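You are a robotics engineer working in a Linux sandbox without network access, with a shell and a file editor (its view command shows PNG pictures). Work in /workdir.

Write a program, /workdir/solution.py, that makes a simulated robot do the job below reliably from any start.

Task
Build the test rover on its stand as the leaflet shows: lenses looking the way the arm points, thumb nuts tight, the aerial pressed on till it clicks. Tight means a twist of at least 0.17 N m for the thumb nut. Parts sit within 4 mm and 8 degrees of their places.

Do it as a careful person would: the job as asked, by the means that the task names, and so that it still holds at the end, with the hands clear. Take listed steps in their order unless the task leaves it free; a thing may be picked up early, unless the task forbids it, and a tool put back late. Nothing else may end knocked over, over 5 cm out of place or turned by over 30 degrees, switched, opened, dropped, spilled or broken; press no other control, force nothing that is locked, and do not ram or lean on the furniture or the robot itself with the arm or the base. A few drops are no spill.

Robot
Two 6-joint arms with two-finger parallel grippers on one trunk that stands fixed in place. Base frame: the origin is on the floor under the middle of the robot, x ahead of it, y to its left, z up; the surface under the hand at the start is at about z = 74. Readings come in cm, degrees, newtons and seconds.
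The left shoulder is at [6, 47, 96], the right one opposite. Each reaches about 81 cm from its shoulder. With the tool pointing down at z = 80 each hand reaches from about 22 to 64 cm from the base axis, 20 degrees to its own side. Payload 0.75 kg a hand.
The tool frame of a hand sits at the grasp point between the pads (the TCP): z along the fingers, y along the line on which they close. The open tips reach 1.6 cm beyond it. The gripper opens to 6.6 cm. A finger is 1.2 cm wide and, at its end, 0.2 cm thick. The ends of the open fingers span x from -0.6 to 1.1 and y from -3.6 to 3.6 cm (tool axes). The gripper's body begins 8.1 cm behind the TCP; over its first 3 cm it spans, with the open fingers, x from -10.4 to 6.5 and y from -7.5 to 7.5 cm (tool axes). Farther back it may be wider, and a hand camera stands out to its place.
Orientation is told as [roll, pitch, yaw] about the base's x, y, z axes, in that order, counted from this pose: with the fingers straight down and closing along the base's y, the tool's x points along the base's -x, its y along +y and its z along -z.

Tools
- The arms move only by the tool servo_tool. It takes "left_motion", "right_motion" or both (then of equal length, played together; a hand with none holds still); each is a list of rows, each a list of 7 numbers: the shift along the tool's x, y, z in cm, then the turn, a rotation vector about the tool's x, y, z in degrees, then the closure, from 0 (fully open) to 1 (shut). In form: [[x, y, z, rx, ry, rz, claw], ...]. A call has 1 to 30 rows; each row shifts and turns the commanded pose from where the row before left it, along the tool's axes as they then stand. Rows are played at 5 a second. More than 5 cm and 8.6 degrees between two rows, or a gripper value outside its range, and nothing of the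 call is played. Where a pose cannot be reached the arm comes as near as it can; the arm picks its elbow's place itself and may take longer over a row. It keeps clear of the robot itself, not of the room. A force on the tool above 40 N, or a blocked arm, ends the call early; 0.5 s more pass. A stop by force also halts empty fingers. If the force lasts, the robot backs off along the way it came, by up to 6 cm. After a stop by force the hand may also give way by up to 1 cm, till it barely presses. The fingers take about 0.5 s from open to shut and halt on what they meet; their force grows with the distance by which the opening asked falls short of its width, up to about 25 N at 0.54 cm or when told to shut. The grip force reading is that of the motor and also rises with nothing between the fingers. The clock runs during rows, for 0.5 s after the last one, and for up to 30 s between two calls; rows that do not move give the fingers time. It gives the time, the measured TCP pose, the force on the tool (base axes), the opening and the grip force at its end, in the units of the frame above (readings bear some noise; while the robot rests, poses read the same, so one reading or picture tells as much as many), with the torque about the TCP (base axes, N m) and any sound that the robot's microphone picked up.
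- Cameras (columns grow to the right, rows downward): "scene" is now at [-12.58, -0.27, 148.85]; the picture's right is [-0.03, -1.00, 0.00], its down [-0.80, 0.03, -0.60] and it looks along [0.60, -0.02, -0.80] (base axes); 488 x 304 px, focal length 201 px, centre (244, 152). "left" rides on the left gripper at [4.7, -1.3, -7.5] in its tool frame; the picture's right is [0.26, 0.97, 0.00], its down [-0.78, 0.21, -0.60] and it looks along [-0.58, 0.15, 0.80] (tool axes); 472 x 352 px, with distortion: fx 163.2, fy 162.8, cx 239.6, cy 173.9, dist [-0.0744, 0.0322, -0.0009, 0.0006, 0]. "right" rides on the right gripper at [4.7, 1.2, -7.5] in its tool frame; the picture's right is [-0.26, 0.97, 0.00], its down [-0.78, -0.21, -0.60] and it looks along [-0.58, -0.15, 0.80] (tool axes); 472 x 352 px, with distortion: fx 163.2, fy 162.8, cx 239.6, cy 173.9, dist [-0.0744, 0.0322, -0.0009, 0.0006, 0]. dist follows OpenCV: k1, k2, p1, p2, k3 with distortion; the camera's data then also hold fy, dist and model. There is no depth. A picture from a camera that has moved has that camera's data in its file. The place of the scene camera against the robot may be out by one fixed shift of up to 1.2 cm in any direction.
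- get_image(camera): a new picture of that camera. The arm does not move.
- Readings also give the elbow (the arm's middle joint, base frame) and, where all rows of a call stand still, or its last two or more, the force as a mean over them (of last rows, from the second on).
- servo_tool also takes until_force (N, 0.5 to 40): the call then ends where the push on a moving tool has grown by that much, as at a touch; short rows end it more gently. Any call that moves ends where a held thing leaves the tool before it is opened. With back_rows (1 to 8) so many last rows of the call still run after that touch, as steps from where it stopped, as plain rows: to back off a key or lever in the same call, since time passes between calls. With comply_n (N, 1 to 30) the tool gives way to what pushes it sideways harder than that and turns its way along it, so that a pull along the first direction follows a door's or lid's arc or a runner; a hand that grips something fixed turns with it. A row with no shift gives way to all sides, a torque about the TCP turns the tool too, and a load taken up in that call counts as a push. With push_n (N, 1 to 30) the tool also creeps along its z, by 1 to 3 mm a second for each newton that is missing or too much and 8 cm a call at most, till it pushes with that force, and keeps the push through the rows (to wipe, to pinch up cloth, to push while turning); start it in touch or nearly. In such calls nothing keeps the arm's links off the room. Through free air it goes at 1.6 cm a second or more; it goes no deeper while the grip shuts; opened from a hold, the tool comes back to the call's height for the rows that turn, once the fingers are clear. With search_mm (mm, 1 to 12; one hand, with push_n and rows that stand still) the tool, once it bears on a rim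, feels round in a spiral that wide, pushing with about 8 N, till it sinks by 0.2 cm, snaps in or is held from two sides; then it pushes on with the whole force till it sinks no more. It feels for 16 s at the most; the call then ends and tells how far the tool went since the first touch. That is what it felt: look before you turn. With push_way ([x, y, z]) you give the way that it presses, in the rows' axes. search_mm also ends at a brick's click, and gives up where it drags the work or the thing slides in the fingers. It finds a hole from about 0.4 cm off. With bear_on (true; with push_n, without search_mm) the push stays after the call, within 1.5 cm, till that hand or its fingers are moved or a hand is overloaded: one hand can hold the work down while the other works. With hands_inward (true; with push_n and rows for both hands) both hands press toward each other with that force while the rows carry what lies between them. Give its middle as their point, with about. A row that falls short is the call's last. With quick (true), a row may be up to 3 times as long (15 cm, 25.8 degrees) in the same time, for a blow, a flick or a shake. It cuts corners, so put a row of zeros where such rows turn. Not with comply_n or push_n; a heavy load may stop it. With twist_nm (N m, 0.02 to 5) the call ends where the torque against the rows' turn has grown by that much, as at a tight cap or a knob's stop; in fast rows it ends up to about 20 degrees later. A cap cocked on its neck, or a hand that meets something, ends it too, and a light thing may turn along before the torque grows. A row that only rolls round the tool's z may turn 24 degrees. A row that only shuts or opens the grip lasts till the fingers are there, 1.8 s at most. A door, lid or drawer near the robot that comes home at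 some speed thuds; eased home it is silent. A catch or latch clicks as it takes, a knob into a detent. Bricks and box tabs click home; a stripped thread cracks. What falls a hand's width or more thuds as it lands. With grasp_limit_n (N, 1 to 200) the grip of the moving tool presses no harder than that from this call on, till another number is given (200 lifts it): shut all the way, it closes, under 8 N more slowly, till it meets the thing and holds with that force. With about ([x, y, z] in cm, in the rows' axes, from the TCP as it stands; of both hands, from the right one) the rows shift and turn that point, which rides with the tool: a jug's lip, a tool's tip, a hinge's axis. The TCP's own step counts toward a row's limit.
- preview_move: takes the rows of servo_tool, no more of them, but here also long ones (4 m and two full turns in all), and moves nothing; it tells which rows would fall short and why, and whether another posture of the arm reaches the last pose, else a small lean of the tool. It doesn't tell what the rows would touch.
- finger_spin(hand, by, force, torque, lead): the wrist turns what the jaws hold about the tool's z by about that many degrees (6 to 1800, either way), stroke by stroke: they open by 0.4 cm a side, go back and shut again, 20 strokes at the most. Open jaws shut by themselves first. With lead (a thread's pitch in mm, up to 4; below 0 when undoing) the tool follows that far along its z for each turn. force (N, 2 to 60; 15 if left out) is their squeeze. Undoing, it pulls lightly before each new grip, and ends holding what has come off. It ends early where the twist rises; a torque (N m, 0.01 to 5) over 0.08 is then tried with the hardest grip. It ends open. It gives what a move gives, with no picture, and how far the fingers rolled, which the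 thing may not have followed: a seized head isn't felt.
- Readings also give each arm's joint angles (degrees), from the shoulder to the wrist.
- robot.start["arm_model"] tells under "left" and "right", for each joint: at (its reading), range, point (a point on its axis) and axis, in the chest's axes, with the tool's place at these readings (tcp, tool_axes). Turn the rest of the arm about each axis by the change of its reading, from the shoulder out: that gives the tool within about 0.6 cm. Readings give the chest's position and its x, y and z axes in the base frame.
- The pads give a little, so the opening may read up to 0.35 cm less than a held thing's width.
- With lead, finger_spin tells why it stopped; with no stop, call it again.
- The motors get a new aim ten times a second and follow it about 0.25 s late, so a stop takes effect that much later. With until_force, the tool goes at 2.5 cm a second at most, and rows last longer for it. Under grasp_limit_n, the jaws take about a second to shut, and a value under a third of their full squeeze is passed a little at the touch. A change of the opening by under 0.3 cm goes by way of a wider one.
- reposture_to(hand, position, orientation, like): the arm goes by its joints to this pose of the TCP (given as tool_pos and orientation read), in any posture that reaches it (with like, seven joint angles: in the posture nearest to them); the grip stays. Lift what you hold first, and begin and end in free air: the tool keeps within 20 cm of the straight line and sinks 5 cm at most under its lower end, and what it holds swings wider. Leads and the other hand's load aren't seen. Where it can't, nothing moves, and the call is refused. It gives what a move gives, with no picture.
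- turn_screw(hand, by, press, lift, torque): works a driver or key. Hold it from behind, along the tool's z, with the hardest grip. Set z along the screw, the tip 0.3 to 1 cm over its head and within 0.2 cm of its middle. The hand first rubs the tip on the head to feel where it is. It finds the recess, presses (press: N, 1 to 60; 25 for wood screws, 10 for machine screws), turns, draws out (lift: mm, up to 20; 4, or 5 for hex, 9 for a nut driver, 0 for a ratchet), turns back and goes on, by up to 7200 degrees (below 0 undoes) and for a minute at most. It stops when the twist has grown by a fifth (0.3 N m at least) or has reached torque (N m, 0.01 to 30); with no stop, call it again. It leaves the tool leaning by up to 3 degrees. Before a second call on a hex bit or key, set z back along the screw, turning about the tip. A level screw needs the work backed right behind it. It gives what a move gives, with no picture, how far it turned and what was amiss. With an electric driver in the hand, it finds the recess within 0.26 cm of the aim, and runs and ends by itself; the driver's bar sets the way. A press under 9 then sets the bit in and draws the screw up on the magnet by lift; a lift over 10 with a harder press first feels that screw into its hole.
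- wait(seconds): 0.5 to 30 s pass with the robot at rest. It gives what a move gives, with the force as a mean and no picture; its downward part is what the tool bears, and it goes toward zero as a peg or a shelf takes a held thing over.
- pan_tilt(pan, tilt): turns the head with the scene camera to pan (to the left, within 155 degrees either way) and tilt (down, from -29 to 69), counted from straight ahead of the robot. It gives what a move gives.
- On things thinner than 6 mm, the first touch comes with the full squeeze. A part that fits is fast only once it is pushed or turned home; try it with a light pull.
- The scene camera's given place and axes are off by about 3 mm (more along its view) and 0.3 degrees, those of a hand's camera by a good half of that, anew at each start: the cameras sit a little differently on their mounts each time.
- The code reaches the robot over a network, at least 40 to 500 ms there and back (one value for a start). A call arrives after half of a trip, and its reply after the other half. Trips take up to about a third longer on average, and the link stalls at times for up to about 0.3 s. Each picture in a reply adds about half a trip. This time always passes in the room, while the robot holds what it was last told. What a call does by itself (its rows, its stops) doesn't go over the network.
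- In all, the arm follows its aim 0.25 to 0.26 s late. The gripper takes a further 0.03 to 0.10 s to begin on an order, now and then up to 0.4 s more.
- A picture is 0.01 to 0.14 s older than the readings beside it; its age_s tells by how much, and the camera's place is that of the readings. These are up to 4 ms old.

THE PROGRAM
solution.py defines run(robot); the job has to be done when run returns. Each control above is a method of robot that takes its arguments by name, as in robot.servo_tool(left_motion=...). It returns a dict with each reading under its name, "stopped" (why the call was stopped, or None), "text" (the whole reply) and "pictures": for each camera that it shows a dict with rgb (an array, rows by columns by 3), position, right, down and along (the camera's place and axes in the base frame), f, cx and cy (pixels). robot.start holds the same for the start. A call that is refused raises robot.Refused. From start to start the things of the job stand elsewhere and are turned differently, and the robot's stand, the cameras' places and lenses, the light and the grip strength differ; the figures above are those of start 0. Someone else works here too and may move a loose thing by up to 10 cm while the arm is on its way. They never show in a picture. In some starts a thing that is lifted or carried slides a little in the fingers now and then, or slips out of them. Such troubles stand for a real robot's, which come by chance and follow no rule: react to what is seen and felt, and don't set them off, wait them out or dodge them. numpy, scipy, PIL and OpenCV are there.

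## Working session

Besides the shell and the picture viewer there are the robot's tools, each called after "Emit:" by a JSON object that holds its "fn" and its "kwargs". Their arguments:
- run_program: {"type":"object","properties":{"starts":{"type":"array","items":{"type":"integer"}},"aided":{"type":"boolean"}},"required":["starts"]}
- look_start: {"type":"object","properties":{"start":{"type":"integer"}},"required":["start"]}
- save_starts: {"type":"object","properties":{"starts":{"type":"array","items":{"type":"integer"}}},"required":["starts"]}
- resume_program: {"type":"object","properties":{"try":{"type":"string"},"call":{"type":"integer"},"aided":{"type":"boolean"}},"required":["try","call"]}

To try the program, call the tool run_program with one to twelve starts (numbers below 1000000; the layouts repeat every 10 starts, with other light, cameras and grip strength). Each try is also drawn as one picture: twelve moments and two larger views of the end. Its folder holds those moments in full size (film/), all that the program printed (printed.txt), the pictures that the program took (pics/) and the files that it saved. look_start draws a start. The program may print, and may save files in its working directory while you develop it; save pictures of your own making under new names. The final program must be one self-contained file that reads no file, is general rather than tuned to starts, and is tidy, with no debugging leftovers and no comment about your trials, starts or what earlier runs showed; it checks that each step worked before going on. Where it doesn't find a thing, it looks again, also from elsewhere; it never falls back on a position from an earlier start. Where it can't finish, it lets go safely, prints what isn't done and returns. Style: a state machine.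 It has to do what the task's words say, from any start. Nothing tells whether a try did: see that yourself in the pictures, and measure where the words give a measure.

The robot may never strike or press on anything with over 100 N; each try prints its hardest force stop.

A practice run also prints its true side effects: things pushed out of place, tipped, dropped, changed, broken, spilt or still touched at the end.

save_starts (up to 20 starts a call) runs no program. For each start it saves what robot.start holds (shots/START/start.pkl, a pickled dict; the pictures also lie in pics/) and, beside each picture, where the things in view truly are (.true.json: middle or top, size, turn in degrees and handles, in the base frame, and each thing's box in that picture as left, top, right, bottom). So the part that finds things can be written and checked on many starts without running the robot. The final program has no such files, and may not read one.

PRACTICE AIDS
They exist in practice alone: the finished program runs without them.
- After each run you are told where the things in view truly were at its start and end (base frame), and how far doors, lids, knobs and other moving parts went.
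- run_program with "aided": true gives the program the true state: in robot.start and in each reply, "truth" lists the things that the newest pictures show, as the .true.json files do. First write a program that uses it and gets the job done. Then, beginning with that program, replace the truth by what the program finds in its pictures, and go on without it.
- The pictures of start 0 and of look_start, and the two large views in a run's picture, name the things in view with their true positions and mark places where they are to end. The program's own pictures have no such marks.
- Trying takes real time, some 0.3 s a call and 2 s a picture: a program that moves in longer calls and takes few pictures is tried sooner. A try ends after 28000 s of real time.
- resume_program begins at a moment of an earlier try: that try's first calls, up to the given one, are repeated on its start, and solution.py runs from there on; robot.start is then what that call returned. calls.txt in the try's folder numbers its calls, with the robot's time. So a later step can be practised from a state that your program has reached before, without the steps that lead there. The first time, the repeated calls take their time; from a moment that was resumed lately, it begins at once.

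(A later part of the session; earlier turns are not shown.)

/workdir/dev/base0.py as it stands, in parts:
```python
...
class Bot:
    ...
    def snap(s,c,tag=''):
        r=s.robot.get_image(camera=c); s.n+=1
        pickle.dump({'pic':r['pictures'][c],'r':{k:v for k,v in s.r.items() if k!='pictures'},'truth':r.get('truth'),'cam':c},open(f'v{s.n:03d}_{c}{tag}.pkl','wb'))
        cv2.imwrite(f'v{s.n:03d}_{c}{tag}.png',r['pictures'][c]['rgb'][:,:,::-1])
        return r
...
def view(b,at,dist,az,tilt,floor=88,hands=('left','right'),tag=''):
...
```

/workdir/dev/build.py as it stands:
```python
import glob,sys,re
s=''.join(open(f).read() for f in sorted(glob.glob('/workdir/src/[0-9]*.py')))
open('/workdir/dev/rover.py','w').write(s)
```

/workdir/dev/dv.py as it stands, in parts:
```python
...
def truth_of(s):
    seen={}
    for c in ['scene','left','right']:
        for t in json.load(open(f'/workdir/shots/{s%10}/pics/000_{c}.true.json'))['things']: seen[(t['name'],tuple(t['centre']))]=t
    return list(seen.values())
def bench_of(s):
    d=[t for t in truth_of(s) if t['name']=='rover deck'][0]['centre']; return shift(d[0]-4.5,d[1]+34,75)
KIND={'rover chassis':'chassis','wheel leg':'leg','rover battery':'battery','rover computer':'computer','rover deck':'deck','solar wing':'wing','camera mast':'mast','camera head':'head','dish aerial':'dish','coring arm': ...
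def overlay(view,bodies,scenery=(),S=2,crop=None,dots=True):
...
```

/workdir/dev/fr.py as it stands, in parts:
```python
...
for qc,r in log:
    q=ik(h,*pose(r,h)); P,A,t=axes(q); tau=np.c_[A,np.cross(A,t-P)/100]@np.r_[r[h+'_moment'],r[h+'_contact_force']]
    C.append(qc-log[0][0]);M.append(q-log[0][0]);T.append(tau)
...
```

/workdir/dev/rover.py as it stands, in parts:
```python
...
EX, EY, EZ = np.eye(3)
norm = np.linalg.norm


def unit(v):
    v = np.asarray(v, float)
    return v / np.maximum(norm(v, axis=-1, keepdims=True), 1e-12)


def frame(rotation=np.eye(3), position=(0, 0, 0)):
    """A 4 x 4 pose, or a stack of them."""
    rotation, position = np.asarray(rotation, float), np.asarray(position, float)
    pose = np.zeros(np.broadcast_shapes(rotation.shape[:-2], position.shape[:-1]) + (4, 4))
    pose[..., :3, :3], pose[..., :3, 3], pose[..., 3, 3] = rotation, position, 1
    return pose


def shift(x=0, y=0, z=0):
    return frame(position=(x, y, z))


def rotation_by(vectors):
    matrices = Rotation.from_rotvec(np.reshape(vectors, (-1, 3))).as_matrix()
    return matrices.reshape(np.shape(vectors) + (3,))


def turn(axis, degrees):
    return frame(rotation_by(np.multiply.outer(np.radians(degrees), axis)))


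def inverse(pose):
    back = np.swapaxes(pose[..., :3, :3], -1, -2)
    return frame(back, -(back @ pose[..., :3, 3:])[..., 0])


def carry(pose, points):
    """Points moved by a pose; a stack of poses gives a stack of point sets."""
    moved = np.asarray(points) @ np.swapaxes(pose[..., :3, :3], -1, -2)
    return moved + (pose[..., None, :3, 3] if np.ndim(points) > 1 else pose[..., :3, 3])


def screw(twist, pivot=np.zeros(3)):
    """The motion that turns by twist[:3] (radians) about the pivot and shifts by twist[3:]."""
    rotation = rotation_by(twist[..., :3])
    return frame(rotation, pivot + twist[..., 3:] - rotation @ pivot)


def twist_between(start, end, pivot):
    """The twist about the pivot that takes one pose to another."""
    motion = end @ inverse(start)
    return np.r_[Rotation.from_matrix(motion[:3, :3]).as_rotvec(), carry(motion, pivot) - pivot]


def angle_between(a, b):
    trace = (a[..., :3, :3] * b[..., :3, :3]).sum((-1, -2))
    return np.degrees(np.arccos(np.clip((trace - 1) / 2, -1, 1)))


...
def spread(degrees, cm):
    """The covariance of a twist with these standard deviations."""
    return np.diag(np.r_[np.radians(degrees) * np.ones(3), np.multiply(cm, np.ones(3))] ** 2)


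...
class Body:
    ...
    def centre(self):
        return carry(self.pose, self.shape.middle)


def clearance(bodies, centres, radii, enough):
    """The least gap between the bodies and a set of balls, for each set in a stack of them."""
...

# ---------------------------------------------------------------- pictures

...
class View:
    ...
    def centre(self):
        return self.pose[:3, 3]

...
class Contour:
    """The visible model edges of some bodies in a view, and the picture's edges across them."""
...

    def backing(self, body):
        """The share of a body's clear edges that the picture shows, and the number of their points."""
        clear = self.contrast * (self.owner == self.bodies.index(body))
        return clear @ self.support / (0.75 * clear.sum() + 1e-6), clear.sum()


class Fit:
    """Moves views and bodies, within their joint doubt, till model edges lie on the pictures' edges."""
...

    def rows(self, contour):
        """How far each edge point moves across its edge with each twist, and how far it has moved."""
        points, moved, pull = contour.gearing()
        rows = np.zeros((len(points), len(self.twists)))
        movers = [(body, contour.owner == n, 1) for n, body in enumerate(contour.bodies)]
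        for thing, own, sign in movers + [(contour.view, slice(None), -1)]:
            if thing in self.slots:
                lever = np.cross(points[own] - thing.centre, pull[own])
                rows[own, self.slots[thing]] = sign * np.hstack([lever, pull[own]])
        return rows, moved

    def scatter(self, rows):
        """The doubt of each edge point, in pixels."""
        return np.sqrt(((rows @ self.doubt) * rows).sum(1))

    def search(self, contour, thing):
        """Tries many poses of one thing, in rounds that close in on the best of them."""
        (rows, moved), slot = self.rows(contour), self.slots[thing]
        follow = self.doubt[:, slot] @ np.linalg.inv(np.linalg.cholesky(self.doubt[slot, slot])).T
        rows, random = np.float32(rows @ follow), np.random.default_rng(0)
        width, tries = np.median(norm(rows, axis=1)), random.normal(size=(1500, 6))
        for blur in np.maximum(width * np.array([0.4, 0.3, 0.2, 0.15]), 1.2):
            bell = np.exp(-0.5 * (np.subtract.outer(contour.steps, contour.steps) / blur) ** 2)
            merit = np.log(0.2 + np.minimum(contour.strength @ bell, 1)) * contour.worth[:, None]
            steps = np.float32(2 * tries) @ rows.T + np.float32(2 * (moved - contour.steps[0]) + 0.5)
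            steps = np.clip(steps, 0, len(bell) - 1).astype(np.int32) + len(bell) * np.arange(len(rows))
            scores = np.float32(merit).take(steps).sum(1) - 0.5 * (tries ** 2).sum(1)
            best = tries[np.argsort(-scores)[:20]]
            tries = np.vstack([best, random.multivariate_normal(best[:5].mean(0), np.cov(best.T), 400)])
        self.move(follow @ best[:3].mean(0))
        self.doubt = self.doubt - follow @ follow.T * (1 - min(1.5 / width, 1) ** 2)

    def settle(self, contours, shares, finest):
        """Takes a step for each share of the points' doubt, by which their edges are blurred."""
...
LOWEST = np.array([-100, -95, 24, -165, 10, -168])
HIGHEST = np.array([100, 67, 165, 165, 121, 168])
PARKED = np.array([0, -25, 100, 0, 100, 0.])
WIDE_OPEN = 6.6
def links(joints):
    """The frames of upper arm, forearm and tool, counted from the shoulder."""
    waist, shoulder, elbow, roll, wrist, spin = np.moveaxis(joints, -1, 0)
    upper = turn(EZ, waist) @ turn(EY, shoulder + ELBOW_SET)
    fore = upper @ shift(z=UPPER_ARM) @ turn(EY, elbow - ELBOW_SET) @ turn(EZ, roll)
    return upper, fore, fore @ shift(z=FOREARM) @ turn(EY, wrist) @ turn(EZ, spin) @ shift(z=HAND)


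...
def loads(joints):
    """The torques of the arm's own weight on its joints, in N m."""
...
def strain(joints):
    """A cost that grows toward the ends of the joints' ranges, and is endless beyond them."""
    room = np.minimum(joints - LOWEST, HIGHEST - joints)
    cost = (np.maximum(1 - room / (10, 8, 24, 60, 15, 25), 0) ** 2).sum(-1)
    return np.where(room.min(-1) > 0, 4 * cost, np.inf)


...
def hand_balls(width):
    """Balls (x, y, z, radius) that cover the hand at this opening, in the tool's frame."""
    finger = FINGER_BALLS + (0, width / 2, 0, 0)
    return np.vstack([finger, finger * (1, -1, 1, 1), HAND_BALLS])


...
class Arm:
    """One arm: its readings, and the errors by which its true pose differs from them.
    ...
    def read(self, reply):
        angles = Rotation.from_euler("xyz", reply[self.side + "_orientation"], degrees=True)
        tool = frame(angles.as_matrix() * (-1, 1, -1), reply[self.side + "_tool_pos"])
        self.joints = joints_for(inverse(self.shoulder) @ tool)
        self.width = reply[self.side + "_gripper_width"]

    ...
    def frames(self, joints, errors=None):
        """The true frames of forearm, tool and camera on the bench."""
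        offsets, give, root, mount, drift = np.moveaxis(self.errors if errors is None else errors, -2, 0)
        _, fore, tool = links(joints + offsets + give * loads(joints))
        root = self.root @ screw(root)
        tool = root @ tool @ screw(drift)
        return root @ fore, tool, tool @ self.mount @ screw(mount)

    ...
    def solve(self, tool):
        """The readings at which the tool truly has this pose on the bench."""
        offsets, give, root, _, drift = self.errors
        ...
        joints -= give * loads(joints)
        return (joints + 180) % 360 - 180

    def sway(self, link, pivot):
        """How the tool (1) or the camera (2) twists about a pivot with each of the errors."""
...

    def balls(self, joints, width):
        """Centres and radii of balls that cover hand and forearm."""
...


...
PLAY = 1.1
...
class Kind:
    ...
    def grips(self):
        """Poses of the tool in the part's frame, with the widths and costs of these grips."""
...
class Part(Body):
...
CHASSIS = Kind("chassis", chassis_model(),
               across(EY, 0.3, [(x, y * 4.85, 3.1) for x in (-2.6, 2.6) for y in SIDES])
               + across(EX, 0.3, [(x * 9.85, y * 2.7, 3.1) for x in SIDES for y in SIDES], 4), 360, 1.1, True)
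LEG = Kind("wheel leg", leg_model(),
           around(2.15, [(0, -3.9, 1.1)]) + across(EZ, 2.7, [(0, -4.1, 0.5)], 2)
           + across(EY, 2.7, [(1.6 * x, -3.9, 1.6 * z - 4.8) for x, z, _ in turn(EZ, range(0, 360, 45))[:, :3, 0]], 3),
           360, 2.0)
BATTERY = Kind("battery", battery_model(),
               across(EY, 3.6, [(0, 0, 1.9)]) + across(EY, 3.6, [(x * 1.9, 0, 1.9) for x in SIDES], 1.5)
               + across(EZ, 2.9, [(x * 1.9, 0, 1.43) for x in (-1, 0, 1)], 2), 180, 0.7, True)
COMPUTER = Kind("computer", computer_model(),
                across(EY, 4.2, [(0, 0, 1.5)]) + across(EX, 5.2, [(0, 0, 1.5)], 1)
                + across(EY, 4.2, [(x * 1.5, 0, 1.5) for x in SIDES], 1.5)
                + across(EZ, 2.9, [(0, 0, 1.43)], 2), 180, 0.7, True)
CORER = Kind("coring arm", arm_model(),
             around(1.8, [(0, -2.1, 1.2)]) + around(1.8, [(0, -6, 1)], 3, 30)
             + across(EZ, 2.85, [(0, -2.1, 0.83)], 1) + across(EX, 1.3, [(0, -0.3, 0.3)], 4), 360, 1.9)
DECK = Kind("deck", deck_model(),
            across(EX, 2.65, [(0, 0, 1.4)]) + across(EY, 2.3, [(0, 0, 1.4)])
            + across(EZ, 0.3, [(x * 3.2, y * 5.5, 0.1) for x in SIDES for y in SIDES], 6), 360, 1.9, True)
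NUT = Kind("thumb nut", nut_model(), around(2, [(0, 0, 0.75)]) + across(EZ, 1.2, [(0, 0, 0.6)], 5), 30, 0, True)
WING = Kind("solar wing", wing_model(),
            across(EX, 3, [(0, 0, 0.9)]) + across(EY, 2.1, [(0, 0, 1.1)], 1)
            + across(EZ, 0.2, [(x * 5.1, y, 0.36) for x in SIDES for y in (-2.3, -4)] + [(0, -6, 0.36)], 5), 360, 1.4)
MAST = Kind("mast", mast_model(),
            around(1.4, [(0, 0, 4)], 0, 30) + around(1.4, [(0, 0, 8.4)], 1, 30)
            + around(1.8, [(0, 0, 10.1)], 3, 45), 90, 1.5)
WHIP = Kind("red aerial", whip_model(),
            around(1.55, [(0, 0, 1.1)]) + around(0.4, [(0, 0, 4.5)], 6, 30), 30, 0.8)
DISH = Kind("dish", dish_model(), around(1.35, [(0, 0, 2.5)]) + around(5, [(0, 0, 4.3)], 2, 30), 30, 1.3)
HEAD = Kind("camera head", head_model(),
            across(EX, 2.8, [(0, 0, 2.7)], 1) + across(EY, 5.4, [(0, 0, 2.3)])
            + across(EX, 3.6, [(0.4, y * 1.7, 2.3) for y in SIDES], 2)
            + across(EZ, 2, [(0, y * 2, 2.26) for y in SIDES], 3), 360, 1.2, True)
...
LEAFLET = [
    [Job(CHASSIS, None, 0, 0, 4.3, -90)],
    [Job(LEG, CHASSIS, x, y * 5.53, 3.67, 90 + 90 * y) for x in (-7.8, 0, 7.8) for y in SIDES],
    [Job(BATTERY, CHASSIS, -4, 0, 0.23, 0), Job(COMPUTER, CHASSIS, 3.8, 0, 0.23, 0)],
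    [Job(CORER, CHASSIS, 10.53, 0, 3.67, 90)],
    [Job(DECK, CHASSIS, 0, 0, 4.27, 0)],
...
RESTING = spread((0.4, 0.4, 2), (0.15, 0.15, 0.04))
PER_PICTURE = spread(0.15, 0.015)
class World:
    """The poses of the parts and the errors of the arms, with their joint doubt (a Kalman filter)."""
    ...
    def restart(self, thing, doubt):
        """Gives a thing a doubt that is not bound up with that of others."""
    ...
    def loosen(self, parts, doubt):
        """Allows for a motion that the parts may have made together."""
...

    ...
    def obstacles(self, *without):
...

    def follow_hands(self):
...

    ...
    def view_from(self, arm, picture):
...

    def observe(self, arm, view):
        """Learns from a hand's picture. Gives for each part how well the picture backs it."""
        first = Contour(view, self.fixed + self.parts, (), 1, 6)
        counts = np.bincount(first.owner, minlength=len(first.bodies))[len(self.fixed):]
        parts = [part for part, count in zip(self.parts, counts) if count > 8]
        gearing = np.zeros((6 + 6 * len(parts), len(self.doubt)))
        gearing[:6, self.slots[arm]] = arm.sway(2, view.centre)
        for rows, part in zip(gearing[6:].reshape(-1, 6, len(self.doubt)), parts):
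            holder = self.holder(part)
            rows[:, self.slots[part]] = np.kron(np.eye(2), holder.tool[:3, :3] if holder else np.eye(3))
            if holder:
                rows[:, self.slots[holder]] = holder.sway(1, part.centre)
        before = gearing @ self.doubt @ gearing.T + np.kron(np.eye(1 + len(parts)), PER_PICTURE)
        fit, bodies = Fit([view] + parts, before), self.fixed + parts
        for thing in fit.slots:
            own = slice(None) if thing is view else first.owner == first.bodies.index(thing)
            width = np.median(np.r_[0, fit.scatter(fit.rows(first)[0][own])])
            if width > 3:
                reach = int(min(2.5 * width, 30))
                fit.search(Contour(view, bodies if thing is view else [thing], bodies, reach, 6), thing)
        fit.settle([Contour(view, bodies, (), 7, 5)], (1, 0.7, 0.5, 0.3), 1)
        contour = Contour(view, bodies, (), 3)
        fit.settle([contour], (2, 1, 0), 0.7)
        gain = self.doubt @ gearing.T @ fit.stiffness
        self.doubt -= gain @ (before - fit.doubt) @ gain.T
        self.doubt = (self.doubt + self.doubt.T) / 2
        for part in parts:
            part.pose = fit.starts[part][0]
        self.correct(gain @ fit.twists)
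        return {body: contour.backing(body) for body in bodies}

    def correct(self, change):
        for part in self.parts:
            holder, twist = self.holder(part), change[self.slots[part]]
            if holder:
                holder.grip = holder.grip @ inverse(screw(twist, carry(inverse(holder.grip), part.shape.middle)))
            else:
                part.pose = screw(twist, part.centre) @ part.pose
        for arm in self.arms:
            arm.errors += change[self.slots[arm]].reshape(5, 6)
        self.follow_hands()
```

```bash
cd /workdir; python3 - <<'E'
f='/workdir/src/60_world.py'; s=open(f).read()
a=s.index("    def observe("); b=s.index("    def correct(")
s=s[:a]+'''    def observe(self, arm, view):
        """Learns from a hand's picture. Gives its contour, or None where it fits nowhere."""
        first = Contour(view, self.fixed + self.parts, (), 1, 6)
        counts = np.bincount(first.owner, minlength=len(first.bodies))[len(self.fixed):]
        parts = [part for part, count in zip(self.parts, counts) if count > 8]
        gearing = np.zeros((6 + 6 * len(parts), len(self.doubt)))
        gearing[:6, self.slots[arm]] = arm.sway(2, view.centre)
        for rows, part in zip(gearing[6:].reshape(-1, 6, len(self.doubt)), parts):
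            holder = self.holder(part)
            rows[:, self.slots[part]] = np.kron(np.eye(2), holder.tool[:3, :3] if holder else np.eye(3))
            if holder:
                rows[:, self.slots[holder]] = holder.sway(1, part.centre)
        tries = []
        for extra in (0, 0.05, 0.3, 0.3, 1):
            doubt = self.doubt.copy()
            doubt[self.slots[arm], self.slots[arm]] += extra * arm.DOUBT
            before = gearing @ doubt @ gearing.T + np.kron(np.eye(1 + len(parts)), PER_PICTURE)
            fit = Fit([view] + parts, before)
            contour = fit.run(first)
            tries.append((contour.backing()[0] - 0.05 * (extra > 0), view.pose, doubt, before, fit, contour))
            fit.undo()
            if tries[-1][0] > 0.65:
                break
        backing, pose, doubt, before, fit, contour = max(tries, key=lambda found: found[0])
        if backing < 0.5:
            return None
        gain = doubt @ gearing.T @ fit.stiffness
        doubt -= gain @ (before - fit.doubt) @ gain.T
        view.pose, self.doubt = pose, (doubt + doubt.T) / 2
        self.correct(gain @ fit.twists)
        return contour

'''+s[b:]
open(f,'w').write(s)
f='/workdir/src/40_vision.py'; s=open(f).read()
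s=s.replace("def backing(self, body):","def backing(self, body=None):").replace("(self.owner == self.bodies.index(body))","(self.owner == self.bodies.index(body) if body else 1)")
s=s.replace("rows, random = np.float32(rows @ follow), np.random.default_rng(0)","rows = np.float32(rows @ follow)").replace(" random.normal"," RANDOM.normal").replace(" random.multi"," RANDOM.multi")
s=s.replace('''    def rows(self, contour):''','''    def undo(self):
        for thing, (pose, _) in self.starts.items():
            thing.pose = pose

    def rows(self, contour):''')
s+='''
    def run(self, first):
        """Fits a view and its bodies from coarse to fine; gives the last contour."""
        view, bodies, (rows, _) = first.view, first.bodies, self.rows(first)
        for thing in self.slots:
            own = slice(None) if thing is view else first.owner == bodies.index(thing)
            width = np.median(np.r_[0, self.scatter(rows[own])])
            if width > 3:
                reach = int(min(2.5 * width, 30))
                self.search(Contour(view, bodies if thing is view else [thing], bodies, reach, 6), thing)
        self.settle([Contour(view, bodies, (), 7, 5)], (1, 0.7, 0.5, 0.3), 1)
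        contour = Contour(view, bodies, (), 3)
        self.settle([contour], (2, 1, 0), 0.7)
        return contour
'''
s=s.replace('''        (rows, moved), slot = self.rows(contour), self.slots[thing]
''','''        (rows, moved), slot = self.rows(contour), self.slots[thing]
        if len(rows) < 8:
            return
''')
open(f,'w').write(s)
f='/workdir/src/10_geometry.py'; s=open(f).read()
s=s.replace("norm = np.linalg.norm\n","RANDOM = np.random.default_rng(0)\nnorm = np.linalg.norm\n"); open(f,'w').write(s)
E
cat > src/70_plan.py <<'E'


# ---------------------------------------------------------------- planning

STAND_OFF = 6
HERE, SEAT, REST, AIR = range(4)
Station = namedtuple("Station", "role pose cost")
# One hand takes the part with this grip and opening, and brings it to the station.
Stage = namedtuple("Stage", "arm grip width station")


class Trouble(Exception):
    """A step did not work."""


def lift_for(world, part, pose):
    """How far a part has to go up from a pose till it is clear of all else."""
    heights = np.arange(3, 9)
    points = carry(frame(position=np.outer(heights, EZ)) @ pose, part.shape.hull)
    return heights[(clearance(world.obstacles(part), points, 0, 1.5) - 0.1 * heights).argmax()]


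def hand_gaps(bodies, tools, widths, enough=1):
    centres = hand_balls(0)[:, :3] + np.multiply.outer(widths, (hand_balls(1) - hand_balls(0))[:, :3])
    return clearance(bodies, carry(tools, centres), hand_balls(0)[:, 3], enough)


def crowding(gaps, least=0.05):
    return np.where(gaps > least, 4 * np.clip(1 - gaps, 0, 1) ** 3, np.inf)


class Planner:
    """Finds the cheapest way for a part to one of its seats, by way of other grips where need be.

    Between two grips the part stands on the mat or goes from hand to hand. Costs are first
    guessed from reach alone; those along the best way are then worked out, till it stays the best.
    """

    def __init__(self, world, part, seats, shunned):
        self.world, self.part, self.holder = world, part, world.holder(part)
        self.grips, self.widths, self.grip_costs = part.kind.grips
        for grip in shunned:
            unlike = angle_between(self.grips, grip) / 30 + norm(self.grips[:, :3, 3] - grip[:3, 3], axis=1) / 3
            self.grip_costs = self.grip_costs + 4 * np.exp(-unlike ** 2)
        if self.holder:
            self.grips = np.concatenate([self.grips, [self.holder.grip]])
            self.widths, self.grip_costs = np.r_[self.widths, self.holder.width], np.r_[self.grip_costs, np.inf]
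        self.stations, self.costs = [], np.zeros((0, 2, len(self.grips)), np.float32)
        self.checked, self.paired = set(), set()
        self.add([Station(HERE, part.pose, 0)] + [Station(SEAT, seat, 0) for seat in seats])

    def add(self, stations):
        self.stations += stations
        guesses = [[self.guess(arm, station) for arm in self.world.arms] for station in stations]
        self.costs = np.concatenate([self.costs, np.float32(guesses)])

    def guess(self, arm, station):
        tools, costs = station.pose @ self.grips, np.full(len(self.grips), np.inf)
        if station.role == AIR:
            fitting = tools[:, :3, 2] @ unit((self.world.other(arm).root - arm.root)[:3, 3]) > 0.45
            costs[fitting] = 0
        else:
            sight = unit(tools[:, :3, :3] @ arm.mount[:3, 3])[:, 2]
            fitting = (tools[:, 2, 2] < 0.1) & (sight > 0)
            costs[fitting] = (2 * (1 - sight ** 2) + 2 * (1 + tools[:, 2, 2]) + abs(tools[:, 2, 1]))[fitting]
        costs[fitting] += strain(arm.solve(tools[fitting]))
        return costs

    def check(self, index):
        """Works out the costs at a station, with the ways in and out and what stands round it."""
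        station, bodies = self.stations[index], self.world.obstacles(self.part)
        lift = 0 if station.role == AIR else lift_for(self.world, self.part, station.pose)
        for arm, costs in zip(self.world.arms, self.costs[index]):
            live = np.flatnonzero(np.isfinite(costs))
            tools, gaps = station.pose @ self.grips[live], np.ones(len(live))
            least = np.where(np.isfinite(self.grip_costs[live]), 0.05, -0.3)
            joints, openings = arm.solve(tools), np.minimum(self.widths[live] + PLAY, WIDE_OPEN)
            for back, up in ((0, 0), (STAND_OFF, 0), (0, lift), (2, 0), (4, 0), (0, lift / 2)):
                now = np.flatnonzero((gaps > least) & np.isfinite(costs[live]))
                moved = shift(z=up) @ tools[now] @ shift(z=-back)
                gaps[now] = np.minimum(gaps[now], hand_gaps(bodies, moved, openings[now]))
                there = arm.solve(moved)
                swing = abs(there - joints[now]).max(1)
                costs[live[now]] += 0.15 * strain(there) + np.where(swing < 50, 0, np.inf)
            costs[live] += crowding(gaps, least)
        self.checked.add(index)

    @cached_property
    def pairs(self):
        """The costs of two grips at once."""
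        points, ways = np.float32(self.grips[:, :3, 3]), np.float32(self.grips[:, :3, 2])
        facing = ways @ ways.T
        return np.where((cdist(points, points) > 2.5) & (facing < 0.3), 1 + facing, np.float32(np.inf))

    def pair(self, giver):
        own = hand_balls(self.widths[giver] + PLAY)
        for taker in np.flatnonzero(np.isfinite(self.pairs[giver])):
            other = hand_balls(self.widths[taker] + PLAY)
            gaps = cdist(carry(self.grips[giver], own[:, :3]), carry(self.grips[taker], other[:, :3]))
            self.pairs[giver, taker] += crowding((gaps - own[:, 3:] - other[:, 3]).min() / 2.5, 0.3)
        self.paired.add(giver)

    def stopovers(self):
        shape, bodies, stations = self.part.shape, self.world.obstacles(self.part), []
        ring = carry(turn(EZ, range(0, 360, 45)), shape.hull)[..., :2].reshape(-1, 2)
        for y in range(-42, 43, 6) if self.part.kind.stands else ():
            spots = np.array([(x, y + d, 4) for x in np.arange(ring.max() - 21, 0, 2) for d in (-2, 0, 2)])
            room = clearance(bodies[1:], spots[:, None] - np.outer((0, 3), EZ), ring.max(), 5)
            if room.max() > 1.5:
                turns = turn(EZ, np.arange(0, 360 / len(self.part.kind.twins), 45))
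                stations += [Station(REST, shift(*spots[room.argmax(), :2]) @ pose, 5) for pose in turns]
        middle = (self.world.arms[0].root + self.world.arms[1].root)[:3, 3] / 2
        for ahead, height, yaw in ((30, 15, 0), (34, 16, 45), (38, 20, 22), (32, 23, 67)):
            for rotation in Rotation.create_group("O").as_matrix():
                pose = (shift(middle[0] + ahead, middle[1], height) @ turn(EZ, yaw) @ turn(EY, yaw / 2)
                        @ frame(rotation) @ shift(*-shape.middle))
                if clearance(bodies, carry(pose, shape.hull), 0, 3) > 2.5:
                    stations.append(Station(AIR, pose, 6 + height / 10))
        return stations

    def regrip(self, held):
        """From the costs of holding the part, those after a regrip, and where each comes from."""
        arrive, found = self.costs + held, []
        spots = np.unique(np.round(carry(self.grips, 0.7 * EZ) / 3), axis=0, return_inverse=True)[1]
        for index, station in enumerate(self.stations):
            if station.role == REST:
                found.append((index, *np.unravel_index(arrive[index].argmin(), held.shape)))
            for side in (0, 1) if station.role == AIR else ():
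                live = np.flatnonzero(np.isfinite(arrive[index, side]))
                live = live[np.argsort(arrive[index, side, live])]
                found += [(index, side, grip) for grip in live[np.sort(np.unique(spots[live], return_index=True)[1])[:4]]]
        after, origins = np.full_like(held, np.inf), np.zeros(held.shape + (3,), int)
        for index, side, grip in found:
            costs = self.costs[index] + (arrive[index, side, grip] + self.stations[index].cost)
            if self.stations[index].role == AIR:
                costs[side], costs[1 - side] = np.inf, costs[1 - side] + self.pairs[grip]
            better = costs < after
            after[better], origins[better] = costs[better], (index, side, grip)
        return after + np.float32(self.grip_costs), origins

    def cheapest(self, regrips):
        """The cost of the best way with so many regrips, and its stations, arms and grips."""
        while True:
            held, trail = self.costs[0] + np.float32(self.grip_costs), []
            if self.holder:
                held[:], held[self.world.arms.index(self.holder), -1] = np.inf, 0
            for _ in range(regrips):
                held, origins = self.regrip(held)
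                trail.append(origins)
            totals = self.costs[1:1 + sum(station.role == SEAT for station in self.stations)] + held
            if np.isinf(totals.min()):
                return np.inf, []
            way = [np.add(np.unravel_index(totals.argmin(), totals.shape), (1, 0, 0))]
            for origins in reversed(trail):
                way.insert(0, origins[tuple(way[0][1:])])
            stations = {index for index, _, _ in way} - self.checked
            givers = {grip for index, _, grip in way if self.stations[index].role == AIR} - self.paired
            if not stations and not givers:
                return totals.min(), way
            for index in stations:
                self.check(index)
            for giver in givers:
                self.pair(giver)

    def route(self, most=3):
        """The cost and the stages of the best way."""
        best = np.inf, []
        if not self.holder:
            self.check(0)
        for regrips in range(most + 1):
            if regrips == 1:
                self.add(self.stopovers())
            best = min(best, self.cheapest(regrips), key=lambda found: found[0])
            if best[0] < 15 * (regrips + 1):
                break
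        return best[0], [Stage(self.world.arms[side], self.grips[grip], self.widths[grip], self.stations[index])
                         for index, side, grip in best[1]]


def free_path(world, arm, goal):
    """Joint angles by way of which an arm gets to the goal without touching anything."""
    bodies, other = world.obstacles(arm.part), world.other(arm)
    others, sizes = other.balls(other.joints, other.width)

    def shortfall(stops):
        joints = np.vstack([np.linspace(a, b, 3 + int((abs(b - a) / (1.5, 1.5, 2, 4, 4, 8)).sum()))
                            for a, b in zip(stops, stops[1:])])
        centres, radii = arm.balls(joints, arm.width)
        if arm.part:
            load = carry(arm.frames(joints)[1] @ inverse(arm.grip), arm.part.shape.hull)
            centres, radii = np.hstack([centres, load]), np.r_[radii, np.zeros(load.shape[1])]
        gaps = clearance(bodies, centres, radii, 2.5)
        for n in np.flatnonzero(cdist(centres[:, 0], others).min(1) < 35):
            gaps[n] = min(gaps[n], (cdist(centres[n], others) - sizes - radii[:, None]).min())
        gone = np.r_[0, norm(np.diff(centres, axis=0), axis=2).mean(1).cumsum()]
        return (np.minimum(np.minimum(gaps[0] + 0.2 * gone, gaps[-1] + 0.2 * (gone[-1] - gone)), 2.5) - gaps).max()

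    start, up = arm.joints, np.array([0, -1, -0.3, 0, 0, 0])
    ways = [[start, goal]] + [[start, start + a * up, goal + b * up, goal] for a, b in sorted(
        itertools.product((3, 7, 12, 20), repeat=2), key=sum)]
    ways += [[start] + [np.clip(end + RANDOM.uniform(0, 15) * up + RANDOM.normal(0, (5, 4, 8, 10, 12, 10)),
                                LOWEST, HIGHEST) for end in (start, goal)] + [goal] for _ in range(60)]
    shortfalls = []
    for way in ways:
        shortfalls.append(shortfall(way))
        if shortfalls[-1] < 0.3:
            break
    if min(shortfalls) > 1.8:
        raise Trouble("no free path")
    return ways[np.argmin(shortfalls)][1:]
E
cat > src/75_move.py <<'E'


# ---------------------------------------------------------------- moving

FRICTION = np.array([0.3, 0.85, 0.35, 0.2, 0.25, 0.45])
SAG = np.array([0, -0.09, 0.03, 0, -0.5, 0])


class Dropped(Trouble):
    """The part has left the fingers."""


def lead(joints, change):
    """How far the aim has to be ahead of joints that move by this change, against weight and friction."""
    return SAG * loads(joints) + FRICTION * np.tanh(change / (0.3 * FRICTION))


def claw_for(width):
    return float(np.clip(0.988 - width / 6.76, 0, 1))


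class Mover:
    """The robot's controls, in terms of true poses on the bench."""

    def __init__(self, robot, world):
        self.robot, self.world, self.reply = robot, world, None

    def call(self, control, **arguments):
        self.reply = getattr(self.robot, control)(**arguments)
        for arm in self.world.arms:
            arm.read(self.reply)
        self.world.follow_hands()

    def send(self, arm, aims, claws=None, **options):
        """Takes the arm's aim through these joint angles, a row for each."""
        aims, rows = np.vstack([arm.aim, aims]), []
        claws = np.broadcast_to(arm.claw if claws is None else claws, len(aims) - 1)
        poses = links(aims)[2]
        for step, claw in zip(inverse(poses[:-1]) @ poses[1:], claws):
            twist = twist_between(np.eye(4), step, np.zeros(3))
            count = 1 + int(max(norm(twist[3:]) / 4.9, np.degrees(norm(twist[:3])) / 8.5))
            rows += [np.r_[twist[3:] @ rotation_by(twist[:3] * n / count) / count, np.degrees(twist[:3]) / count,
                           claw].tolist() for n in range(count)]
        for first in range(0, len(rows), 30):
            self.call("servo_tool", **{arm.side + "_motion": rows[first:first + 30]}, **options)
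            arm.aim, arm.claw = aims[-1], claws[-1]
            if self.reply["stopped"]:
                arm.aim = arm.joints
                if not options:
                    raise Trouble(self.reply["stopped"])
                break

    def trace(self, arm, paths, pace=1.0, width=None):
        """Follows paths of joint angles one after the other, easing into and out of each."""
        joints = [arm.joints[None]]
        for path in paths:
            poses = links(path)[2]
            lengths = np.r_[0, np.maximum(norm(np.diff(poses[:, :3, 3], axis=0), axis=1) / 4,
                                          angle_between(poses[1:], poses[:-1]) / 8).cumsum()] / pace
            speeds = np.ones(int(lengths[-1]) + 2)
            speeds[[0, -1]] = 0.4
            marks = speeds.cumsum() * lengths[-1] / speeds.sum()
            joints.append(np.transpose([np.interp(marks, lengths, column) for column in path.T]))
        joints = np.vstack(joints)
        changes = np.diff(joints, axis=0)
        changes[-1] += changes[-2]
        self.send(arm, joints[1:] + lead(joints[1:], changes), None if width is None else claw_for(width))

    def travel(self, arm, joints):
        stops = [arm.joints] + free_path(self.world, arm, joints)
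        self.trace(arm, [np.linspace(a, b, 20) for a, b in zip(stops, stops[1:])])

    def slide(self, arm, tool, pace=0.3, width=None):
        """Moves the tool along a straight line."""
        start = arm.tool
        twists = np.outer(np.linspace(0, 1, 10), twist_between(start, tool, start[:3, 3]))
        path = arm.solve(screw(twists, start[:3, 3]) @ start)
        if abs(np.diff(path, axis=0)).max() > 25:
            raise Trouble("out of reach")
        self.trace(arm, [np.clip(path, LOWEST - 5, HIGHEST + 3)], pace, width)

    def nudge(self, arm, tool):
        """Corrects a small error; joints that have to turn back first get their slack taken up."""
        need = arm.solve(tool) - arm.joints
        slack = lead(arm.joints, need) - (arm.aim - arm.joints)
        self.send(arm, [arm.aim + need + 0.8 * np.where(slack * need > 0, slack, 0)])

    def trim(self, arm, tool, point, within, tries=4):
        """Nudges till a point that rides with the tool is near enough to where it should be."""
        for _ in range(tries):
            if norm(twist_between(tool, arm.tool, point)[3:] / within) < 1:
                break
            self.nudge(arm, tool)

    def open(self, arm, width):
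        if abs(claw_for(width) - arm.claw) > 0.05:
            self.send(arm, [arm.aim], claw_for(width))

    def park(self, arm):
        if abs(arm.joints - PARKED)[:3].max() > 8:
            self.travel(arm, np.r_[PARKED[:5], arm.joints[5]])

    def look(self, arm):
        picture = self.robot.get_image(camera=arm.side)["pictures"][arm.side]
        return self.world.observe(arm, self.world.view_from(arm, picture))
E
cat > src/80_build.py <<'E'


# ---------------------------------------------------------------- the state machine

IN_HAND = spread((2, 3, 3), (0.15, 0.08, 0.15))
NUDGED = spread((0.3, 0.3, 0.7), (0.1, 0.1, 0.02))


class Builder:
    """Each state is a method that does one step and gives the next state."""

    def __init__(self, robot):
        self.robot, self.world, self.mover = robot, None, None
        self.job = self.part = self.route = None
        self.shunned, self.failures = [], Counter()

    def run(self, state):
        while state:
            state = state()

    # ---- bookkeeping

    @property
    def fitted(self):
        return sorted((part for part in self.world.parts if part.job), key=lambda part: part.kind is not CHASSIS)

    def seat(self, job):
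        base = next((part.pose for part in self.fitted if part.kind is job.onto), np.eye(4))
        return base @ shift(job.x, job.y, job.z) @ turn(EZ, job.yaw)

    def nearest_seat(self, pose):
        seats = self.seat(self.job) @ self.job.kind.twins
        return seats[angle_between(seats, pose).argmin()]

    def open_jobs(self):
        done = [part.job for part in self.fitted]
        return next(filter(None, ([job for job in step if job not in done] for step in LEAFLET)), [])

    def planner(self, part, job):
        return Planner(self.world, part, self.seat(job) @ job.kind.twins, self.shunned)

    # ---- states

    def choose(self):
        jobs, self.shunned = self.open_jobs(), []
        if not jobs:
            return self.finish
        options = [(part, job) for job in jobs for part in self.world.parts if part.kind is job.kind and not part.job]
        self.part, self.job = min(options, key=lambda option: self.planner(*option).route(0)[0])
        return self.plan

    def plan(self):
        _, self.route = self.planner(self.part, self.job).route()
        if not self.route:
            raise Trouble("no way to bring it there")
        if not self.world.holder(self.part):
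            return self.pick
        return {SEAT: self.fit, REST: self.set_down, AIR: self.hand_over}[self.route[0].station.role]

    def pick(self):
        arm = self.route[0].arm
        self.mover.park(self.world.other(arm))
        self.take(self.route[0])
        self.mover.slide(arm, shift(z=lift_for(self.world, self.part, self.part.pose)) @ arm.tool)
        self.mover.look(arm)
        return self.plan

    def hand_over(self):
        (giver, _, _, station), stage = self.route[:2]
        self.mover.park(stage.arm)
        self.mover.travel(giver, giver.solve(station.pose @ giver.grip))
        self.mover.look(giver)
        self.take(stage)
        self.mover.open(giver, giver.width + PLAY + 0.3)
        self.mover.slide(giver, giver.tool @ shift(z=-STAND_OFF))
        self.mover.park(giver)
        self.mover.look(stage.arm)
        return self.plan

    def set_down(self):
        arm, _, _, station = self.route[0]
        self.lower(arm, lambda: station.pose, 0)
        self.release(arm)
        return self.plan

    def fit(self):
        arm, _, _, station = self.route[0]
        self.lower(arm, lambda: self.nearest_seat(station.pose), self.part.kind.depth)
        self.part.job = self.job
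        self.release(arm)
        return self.choose

    def finish(self):
        for arm in self.world.arms:
            self.mover.park(arm)

    # ---- handling

    def opening(self, tool, width):
        """The widest opening for which there is room on the way to a grip."""
        widths = np.minimum(width + np.array([PLAY, 1.7, 2.4, 3.4]), WIDE_OPEN)
        tools = tool @ frame(position=np.outer((0, -1.5, -3, -STAND_OFF), EZ))
        gaps = hand_gaps(self.world.obstacles(self.part), tools[:, None], widths, 0.8).min(0)
        return widths[gaps > gaps[0] - 0.05][-1]

    def take(self, stage):
        arm, part, mover = stage.arm, self.part, self.mover
        giver = self.world.holder(part)
        mover.open(arm, stage.width + 1.5 if giver else self.opening(part.pose @ stage.grip, stage.width))
        mover.travel(arm, arm.solve(part.pose @ stage.grip @ shift(z=-STAND_OFF)))
        mover.look(arm)
        mover.slide(arm, part.pose @ stage.grip @ shift(z=-2.8))
        mover.look(arm)
        tool = part.pose @ stage.grip
        mover.slide(arm, tool, 0.2)
        mover.trim(arm, tool, tool[:3, 3], 0.15)
        mover.send(arm, [arm.aim] * 5, np.r_[np.linspace(arm.claw, claw_for(stage.width - 0.4), 4)[1:], 1, 1])
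        if abs(arm.width - stage.width + 0.15) > 0.45:
            raise Trouble("the grip missed")
        if giver:
            giver.part = None
        arm.part, arm.grip = part, inverse(part.pose) @ arm.tool
        off = twist_between(np.eye(4), inverse(stage.grip) @ arm.grip, np.zeros(3))
        arm.grip = stage.grip @ screw(off * (0, 1, 0, 1, 0, 1))
        self.world.restart(part, IN_HAND)

    def lower(self, arm, target, depth):
        """Brings the held part over its target, which may move with each picture, and down into it."""
        part, mover = self.part, self.mover
        mover.travel(arm, arm.solve(shift(z=lift_for(self.world, part, target())) @ target() @ arm.grip))
        self.world.loosen([part], IN_HAND / 4)
        mover.look(arm)
        mover.slide(arm, shift(z=depth + 0.9) @ target() @ arm.grip)
        mover.look(arm)
        above = shift(z=depth + 0.3) @ target()
        mover.trim(arm, above @ arm.grip, above[:3, 3], (0.05, 0.05, 0.25), 6)
        mover.slide(arm, shift(z=-0.8) @ target() @ arm.grip, 0.1)

    def release(self, arm):
        part, mover = self.part, self.mover
        arm.part = None
        self.world.restart(part, spread(2, 0.15))
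        self.world.loosen(self.fitted, NUDGED)
        mover.send(arm, [arm.joints + lead(arm.joints, 0)])
        mover.open(arm, self.opening(arm.tool, arm.width + 0.2))
        mover.slide(arm, arm.tool @ shift(z=-STAND_OFF))
        mover.look(arm)
E
cat > dev/harness.py <<'E'
# development wrapper: logging, truth-based finding, checkpoints
import sys,os,pickle,time,json,glob,traceback; sys.path.insert(0,'/workdir/dev')
from rover import *
import rover
np.set_printoptions(precision=2,suppress=True,linewidth=220)
K={'rover chassis':CHASSIS,'wheel leg':LEG,'rover battery':BATTERY,'rover computer':COMPUTER,'rover deck':DECK,'solar wing':WING,'camera mast':MAST,'camera head':HEAD,'dish aerial':DISH,'coring arm':CORER}
KINDS={k.name:k for k in list(K.values())+[NUT,WHIP]}
T0=time.time(); G={'n':0,'pic':0,'truth':None,'B':None,'t':0}; LOG=[]
def say(*a): print('[%d %ds %ds]'%(G['n'],G['t'],time.time()-T0),*a,flush=True)
class Spy:
    def __init__(s,r): s.r=r; s.start=r.start; s.Refused=r.Refused
    def __getattr__(s,k):
        def f(**a):
            r=getattr(s.r,k)(**a); G['n']+=1; G['t']=r.get('time',G['t'])
            if r.get('truth'): G['truth']=r['truth']
            if k=='get_image': G['last']=r['pictures'][a['camera']]
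            if r.get('stopped'): say('STOPPED',r['stopped'])
            odd=[l for l in r['text'].split('\n') if l and not l.startswith(('left_','right_','time','chest','head pan','left joints','right joints','truth'))]
            if odd and k!='get_image': say('TEXT',odd)
            return r
        return f
def tw(a,b,p): t=twist_between(a,b,p); return np.r_[np.degrees(t[:3]).round(1),t[3:]]
def true_of(part):
    c=[t for t in G['truth'] or [] if K.get(t['name']) is part.kind]
    if not c or G['B'] is None: return ''
    p=carry(G['B'],part.centre); t=min(c,key=lambda t:norm(t['centre']-p))
    return 'est-true %s yaw %.0f/%.0f tilt %.0f/%.0f'%(p-t['centre'],np.degrees(np.arctan2(part.pose[1,0],part.pose[0,0])),t['yaw'],np.degrees(np.arccos(min(1,part.pose[2,2]))),t['tilt'])
def wrap(cls,name):
    def deco(f):
        old=getattr(cls,name); setattr(cls,name,lambda s,*a,**k:f(old,s,*a,**k))
    return deco
@wrap(Mover,'send')
def _(old,s,arm,aims,*a,**k):
    q0,a0=arm.joints,arm.aim
    try: return old(s,arm,aims,*a,**k)
    finally: LOG.append(dict(n=G['n'],side=arm.side,q0=q0,a0=a0,aims=np.array(aims),q=arm.joints,held=arm.part and arm.part.name,by=sys._getframe(2).f_code.co_name,F=s.reply[arm.side+'_contact_force'],M=s.reply[arm.side+'_moment']))
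def force(s,arm): return 'F%s M%s'%(np.round(s.reply[arm.side+'_contact_force']).astype(int),np.array(s.reply[arm.side+'_moment']))
for nm in('slide','nudge'):
    def f(old,s,arm,tool,*a,nm=nm,**k):
        r=old(s,arm,tool,*a,**k); say('   ',nm,arm.side,'err',tw(tool,arm.tool,tool[:3,3]),force(s,arm)); return r
    wrap(Mover,nm)(f)
@wrap(Mover,'travel')
def _(old,s,arm,q): old(s,arm,q); say('    travel',arm.side,q.round().astype(int),'dq',arm.joints-q)
@wrap(World,'observe')
def _(old,s,arm,view):
    b=G.get('builder'); part=b and b.part; p0=view.pose; q0=part and part.pose; c=old(s,arm,view); G['pic']+=1
    say('    look',G['pic'],arm.side,'none' if c is None else '%.2f'%c.backing()[0],'cam %.1f %.2f'%(angle_between(p0,view.pose),norm(p0[:3,3]-view.centre)),
        *(['%.2f/%d'%c.backing(part),'moved',tw(q0,part.pose,part.centre),true_of(part)] if part and c and part in c.bodies else []))
    pickle.dump(dict(pic=G['last'],side=arm.side,pose=view.pose,prior=p0,open=np.packbits(view.open),tool=arm.tool,width=arm.width,n=G['n'],truth=G['truth'],B=G['B'],focus=part and part in s.parts and s.parts.index(part),
        parts=[(p.name,p.pose,bool(s.holder(p)),p.job is not None) for p in s.parts]),open('p%03d.pkl'%G['pic'],'wb'))
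@wrap(Planner,'route')
def _(old,s,most=3):
    t=time.time(); c,r=old(s,most)
    if most: say('  route %.1f (%.1fs)'%(c,time.time()-t),[(x.arm.side,float(x.width),'HERE SEAT REST AIR'.split()[x.station.role],'tilt %.0f'%np.degrees(np.arccos(-(x.station.pose@x.grip)[2,2]))) for x in r])
    return c,r
class P(pickle.Pickler):
    def persistent_id(s,o):
        if isinstance(o,Spy): return ('robot',)
        if isinstance(o,Kind): return ('kind',o.name)
        if isinstance(o,Shape): return ('shape',next((k for k,v in KINDS.items() if v.shape is o),None))
class U(pickle.Unpickler):
    def persistent_load(s,i): return G.get('robot') if i[0]=='robot' else KINDS[i[1]] if i[0]=='kind' else i[1] and KINDS[i[1]].shape
def restore(f):
    b,state,g=U(open(f,'rb')).load(); G.update(g); w=World([]); b.world.fixed,b.world.beyond=w.fixed,w.beyond; G['builder']=b
    for o in b.world.parts+[b]:
        if o.job: o.job=min((j for st in LEAFLET for j in st if j.kind is o.job.kind),key=lambda j:abs(j.x-o.job.x)+abs(j.y-o.job.y))
    return b,getattr(b,state)
def watch(b):
    for nm in 'survey choose find plan pick hand_over set_down fit tighten check recover finish'.split():
        if hasattr(Builder,nm):
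            def f(old,s,*a,nm=nm):
                if s.world and not a: P(open('ck_%04d_%s.pkl'%(G['n'],nm),'wb')).dump((s,nm,{k:G[k] for k in('n','pic','B')}))
                say(nm.upper(),s.part and s.part.name,s.job and s.job[2:4],*a)
                if G.get('stop') and G['stop'](s,nm): return None
                r=old(s,*a)
                if nm=='fit' and s.part.job: say('  SEATED?',s.part.name,tw(s.nearest_seat(s.part.pose),s.part.pose,s.part.pose[:3,3]))
                return r
            wrap(Builder,nm)(f)
def truth_of(s):
    seen={}
    for c in ['scene','left','right']:
        for t in json.load(open(f'/workdir/shots/{s%10}/pics/000_{c}.true.json'))['things']: seen[(t['name'],tuple(t['centre']))]=t
    return list(seen.values())
def bench_of(s):
    d=[t for t in truth_of(s) if t['name']=='rover deck'][0]['centre']; return shift(d[0]-4.5,d[1]+34,75)
def world_of(s,start):
    Bi=inverse(bench_of(s)); w=World([Arm(h,start,Bi) for h in('left','right')])
    for t in truth_of(s):
        k=K[t['name']]; w.add(Part(k,Bi@shift(*t['centre'])@turn(EZ,t['yaw'])@turn(EY,t['tilt'])@shift(*-k.shape.middle)),RESTING); w.parts[-1].odd=t['tilt']>0
    return w
def main(robot,begin=None,resume=None,stop=None):
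    G['robot']=spy=Spy(robot); G['stop']=stop; s=int(os.getcwd().split('start')[-1].split('_')[0]); G['B']=bench_of(s); G['s']=s
    watch(None)
    try:
        if resume: b,state=restore(resume)
        else: G['builder']=b=Builder(spy); state=None
        if begin: state=begin(b) or state
        b.run(state or b.survey)
    except Exception: print(traceback.format_exc()[-1500:])
    pickle.dump(LOG,open('moves.pkl','wb')); say('END cpu %.0f'%time.process_time()); print(' '*G.get('pad',3000))
def by_truth(b):
    b.world=world_of(G['s'],b.robot.start); b.mover=Mover(b.robot,b.world)
    for a in b.world.arms: b.mover.look(a)
    return b.choose
E
cat > /tmp/t.py <<'E'
import sys; sys.path.insert(0,'/workdir/dev')
import build
from harness import *
for s in (1,4):
    b=Builder(None); b.world=w=world_of(s,pickle.load(open(f'/workdir/shots/{s}/start.pkl','rb'))); w.add(Part(WHIP,shift(-17,-8,.6)),RESTING); w.add(Part(NUT,shift(8,-12,0)),RESTING); w.add(Part(NUT,shift(0,48,-1)),RESTING)
    for st in LEAFLET:
        for j in st:
            p=next(p for p in w.parts if p.kind is j.kind and not p.job); print(p.name,p.centre.round(),end=' '); b.planner(p,j).route(); p.pose=b.seat(j); p.job=j
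E
python3 /tmp/t.py
```

```text
chassis [-14.  31.   3.] [0 0s 0s]   route 1.0 (0.1s) [('left', 0.3, 'SEAT', 'tilt 30')]
wheel leg [ 1. 40.  5.] [0 0s 0s]   route 0.6 (0.1s) [('left', 2.15, 'SEAT', 'tilt 15')]
wheel leg [ 1. 32.  5.] [0 0s 0s]   route 22.0 (0.6s) [('left', 2.15, 'AIR', 'tilt 63'), ('right', 2.7, 'AIR', 'tilt 90'), ('left', 2.15, 'SEAT', 'tilt 45')]
wheel leg [ 2. 16.  5.] [0 0s 0s]   route 0.6 (0.1s) [('left', 2.15, 'SEAT', 'tilt 15')]
wheel leg [ 7. 40.  5.] [0 0s 1s]   route 8.6 (0.0s) [('left', 2.15, 'SEAT', 'tilt 45')]
wheel leg [ 7. 32.  5.] [0 0s 1s]   route 21.7 (0.4s) [('left', 2.15, 'AIR', 'tilt 33'), ('right', 2.7, 'SEAT', 'tilt 30')]
wheel leg [ 7. 24.  5.] [0 0s 2s]   route 39.3 (0.8s) [('left', 2.15, 'AIR', 'tilt 61'), ('right', 2.7, 'AIR', 'tilt 30'), ('left', 2.7, 'AIR', 'tilt 37'), ('right', 2.15, 'SEAT', 'tilt 45')]
battery [-22. -38.   2.] [0 0s 2s]   route 19.5 (0.5s) [('right', 3.6, 'AIR', 'tilt 46'), ('left', 3.6, 'SEAT', 'tilt 30')]
computer [-18. -29.   2.] [0 0s 2s]   route 9.6 (0.1s) [('right', 5.2, 'SEAT', 'tilt 45')]
coring arm [-24.  12.   0.] [0 0s 2s]   route 18.9 (0.2s) [('left', 2.85, 'AIR', 'tilt 34'), ('right', 1.8, 'SEAT', 'tilt 30')]
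deck [  4. -34.   1.] Traceback (most recent call last):
  File "/tmp/t.py", line 8, in <module>
    p=next(p for p in w.parts if p.kind is j.kind and not p.job); print(p.name,p.centre.round(),end=' '); b.planner(p,j).route(); p.pose=b.seat(j); p.job=j
                                                                                                          ~~~~~~~~~~~~~~~~~~~~^^
  File "/workdir/dev/harness.py", line 30, in <lambda>
    old=getattr(cls,name); setattr(cls,name,lambda s,*a,**k:f(old,s,*a,**k))
                                                            ~^^^^^^^^^^^^^^
  File "/workdir/dev/harness.py", line 53, in _
    t=time.time(); c,r=old(s,most)
                       ~~~^^^^^^^^
  File "/workdir/dev/rover.py", line 1214, in route
    self.check(0)
    ~~~~~~~~~~^^^
  File "/workdir/dev/rover.py", line 1117, in check
    lift = 0 if station.role == AIR else lift_for(self.world, self.part, station.pose)
                                         ~~~~~~~~^^^^^^^^^^^^^^^^^^^^^^^^^^^^^^^^^^^^^
  File "/workdir/dev/rover.py", line 1064, in lift_for
    points = carry(frame(position=np.outer(heights, EZ)) @ pose, part.shape.hull)
                                                                 ^^^^^^^^^^^^^^^
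    val = self.func(instance)
  File "/workdir/dev/rover.py", line 198, in hull
    points = np.vstack([self.edges, self.faces[0]])
                                    ^^^^^^^^^^
    val = self.func(instance)
  File "/workdir/dev/rover.py", line 183, in faces
    index, axis = np.divmod(random.choice(areas.size, 2000, p=areas.ravel() / areas.sum()), 3)
                            ~~~~~~~~~~~~~^^^^^^^^^^^^^^^^^^^^^^^^^^^^^^^^^^^^^^^^^^^^^^^^^
  File "numpy/random/_generator.pyx", line 892, in numpy.random._generator.Generator.choice
ValueError: Probabilities are not non-negative
```

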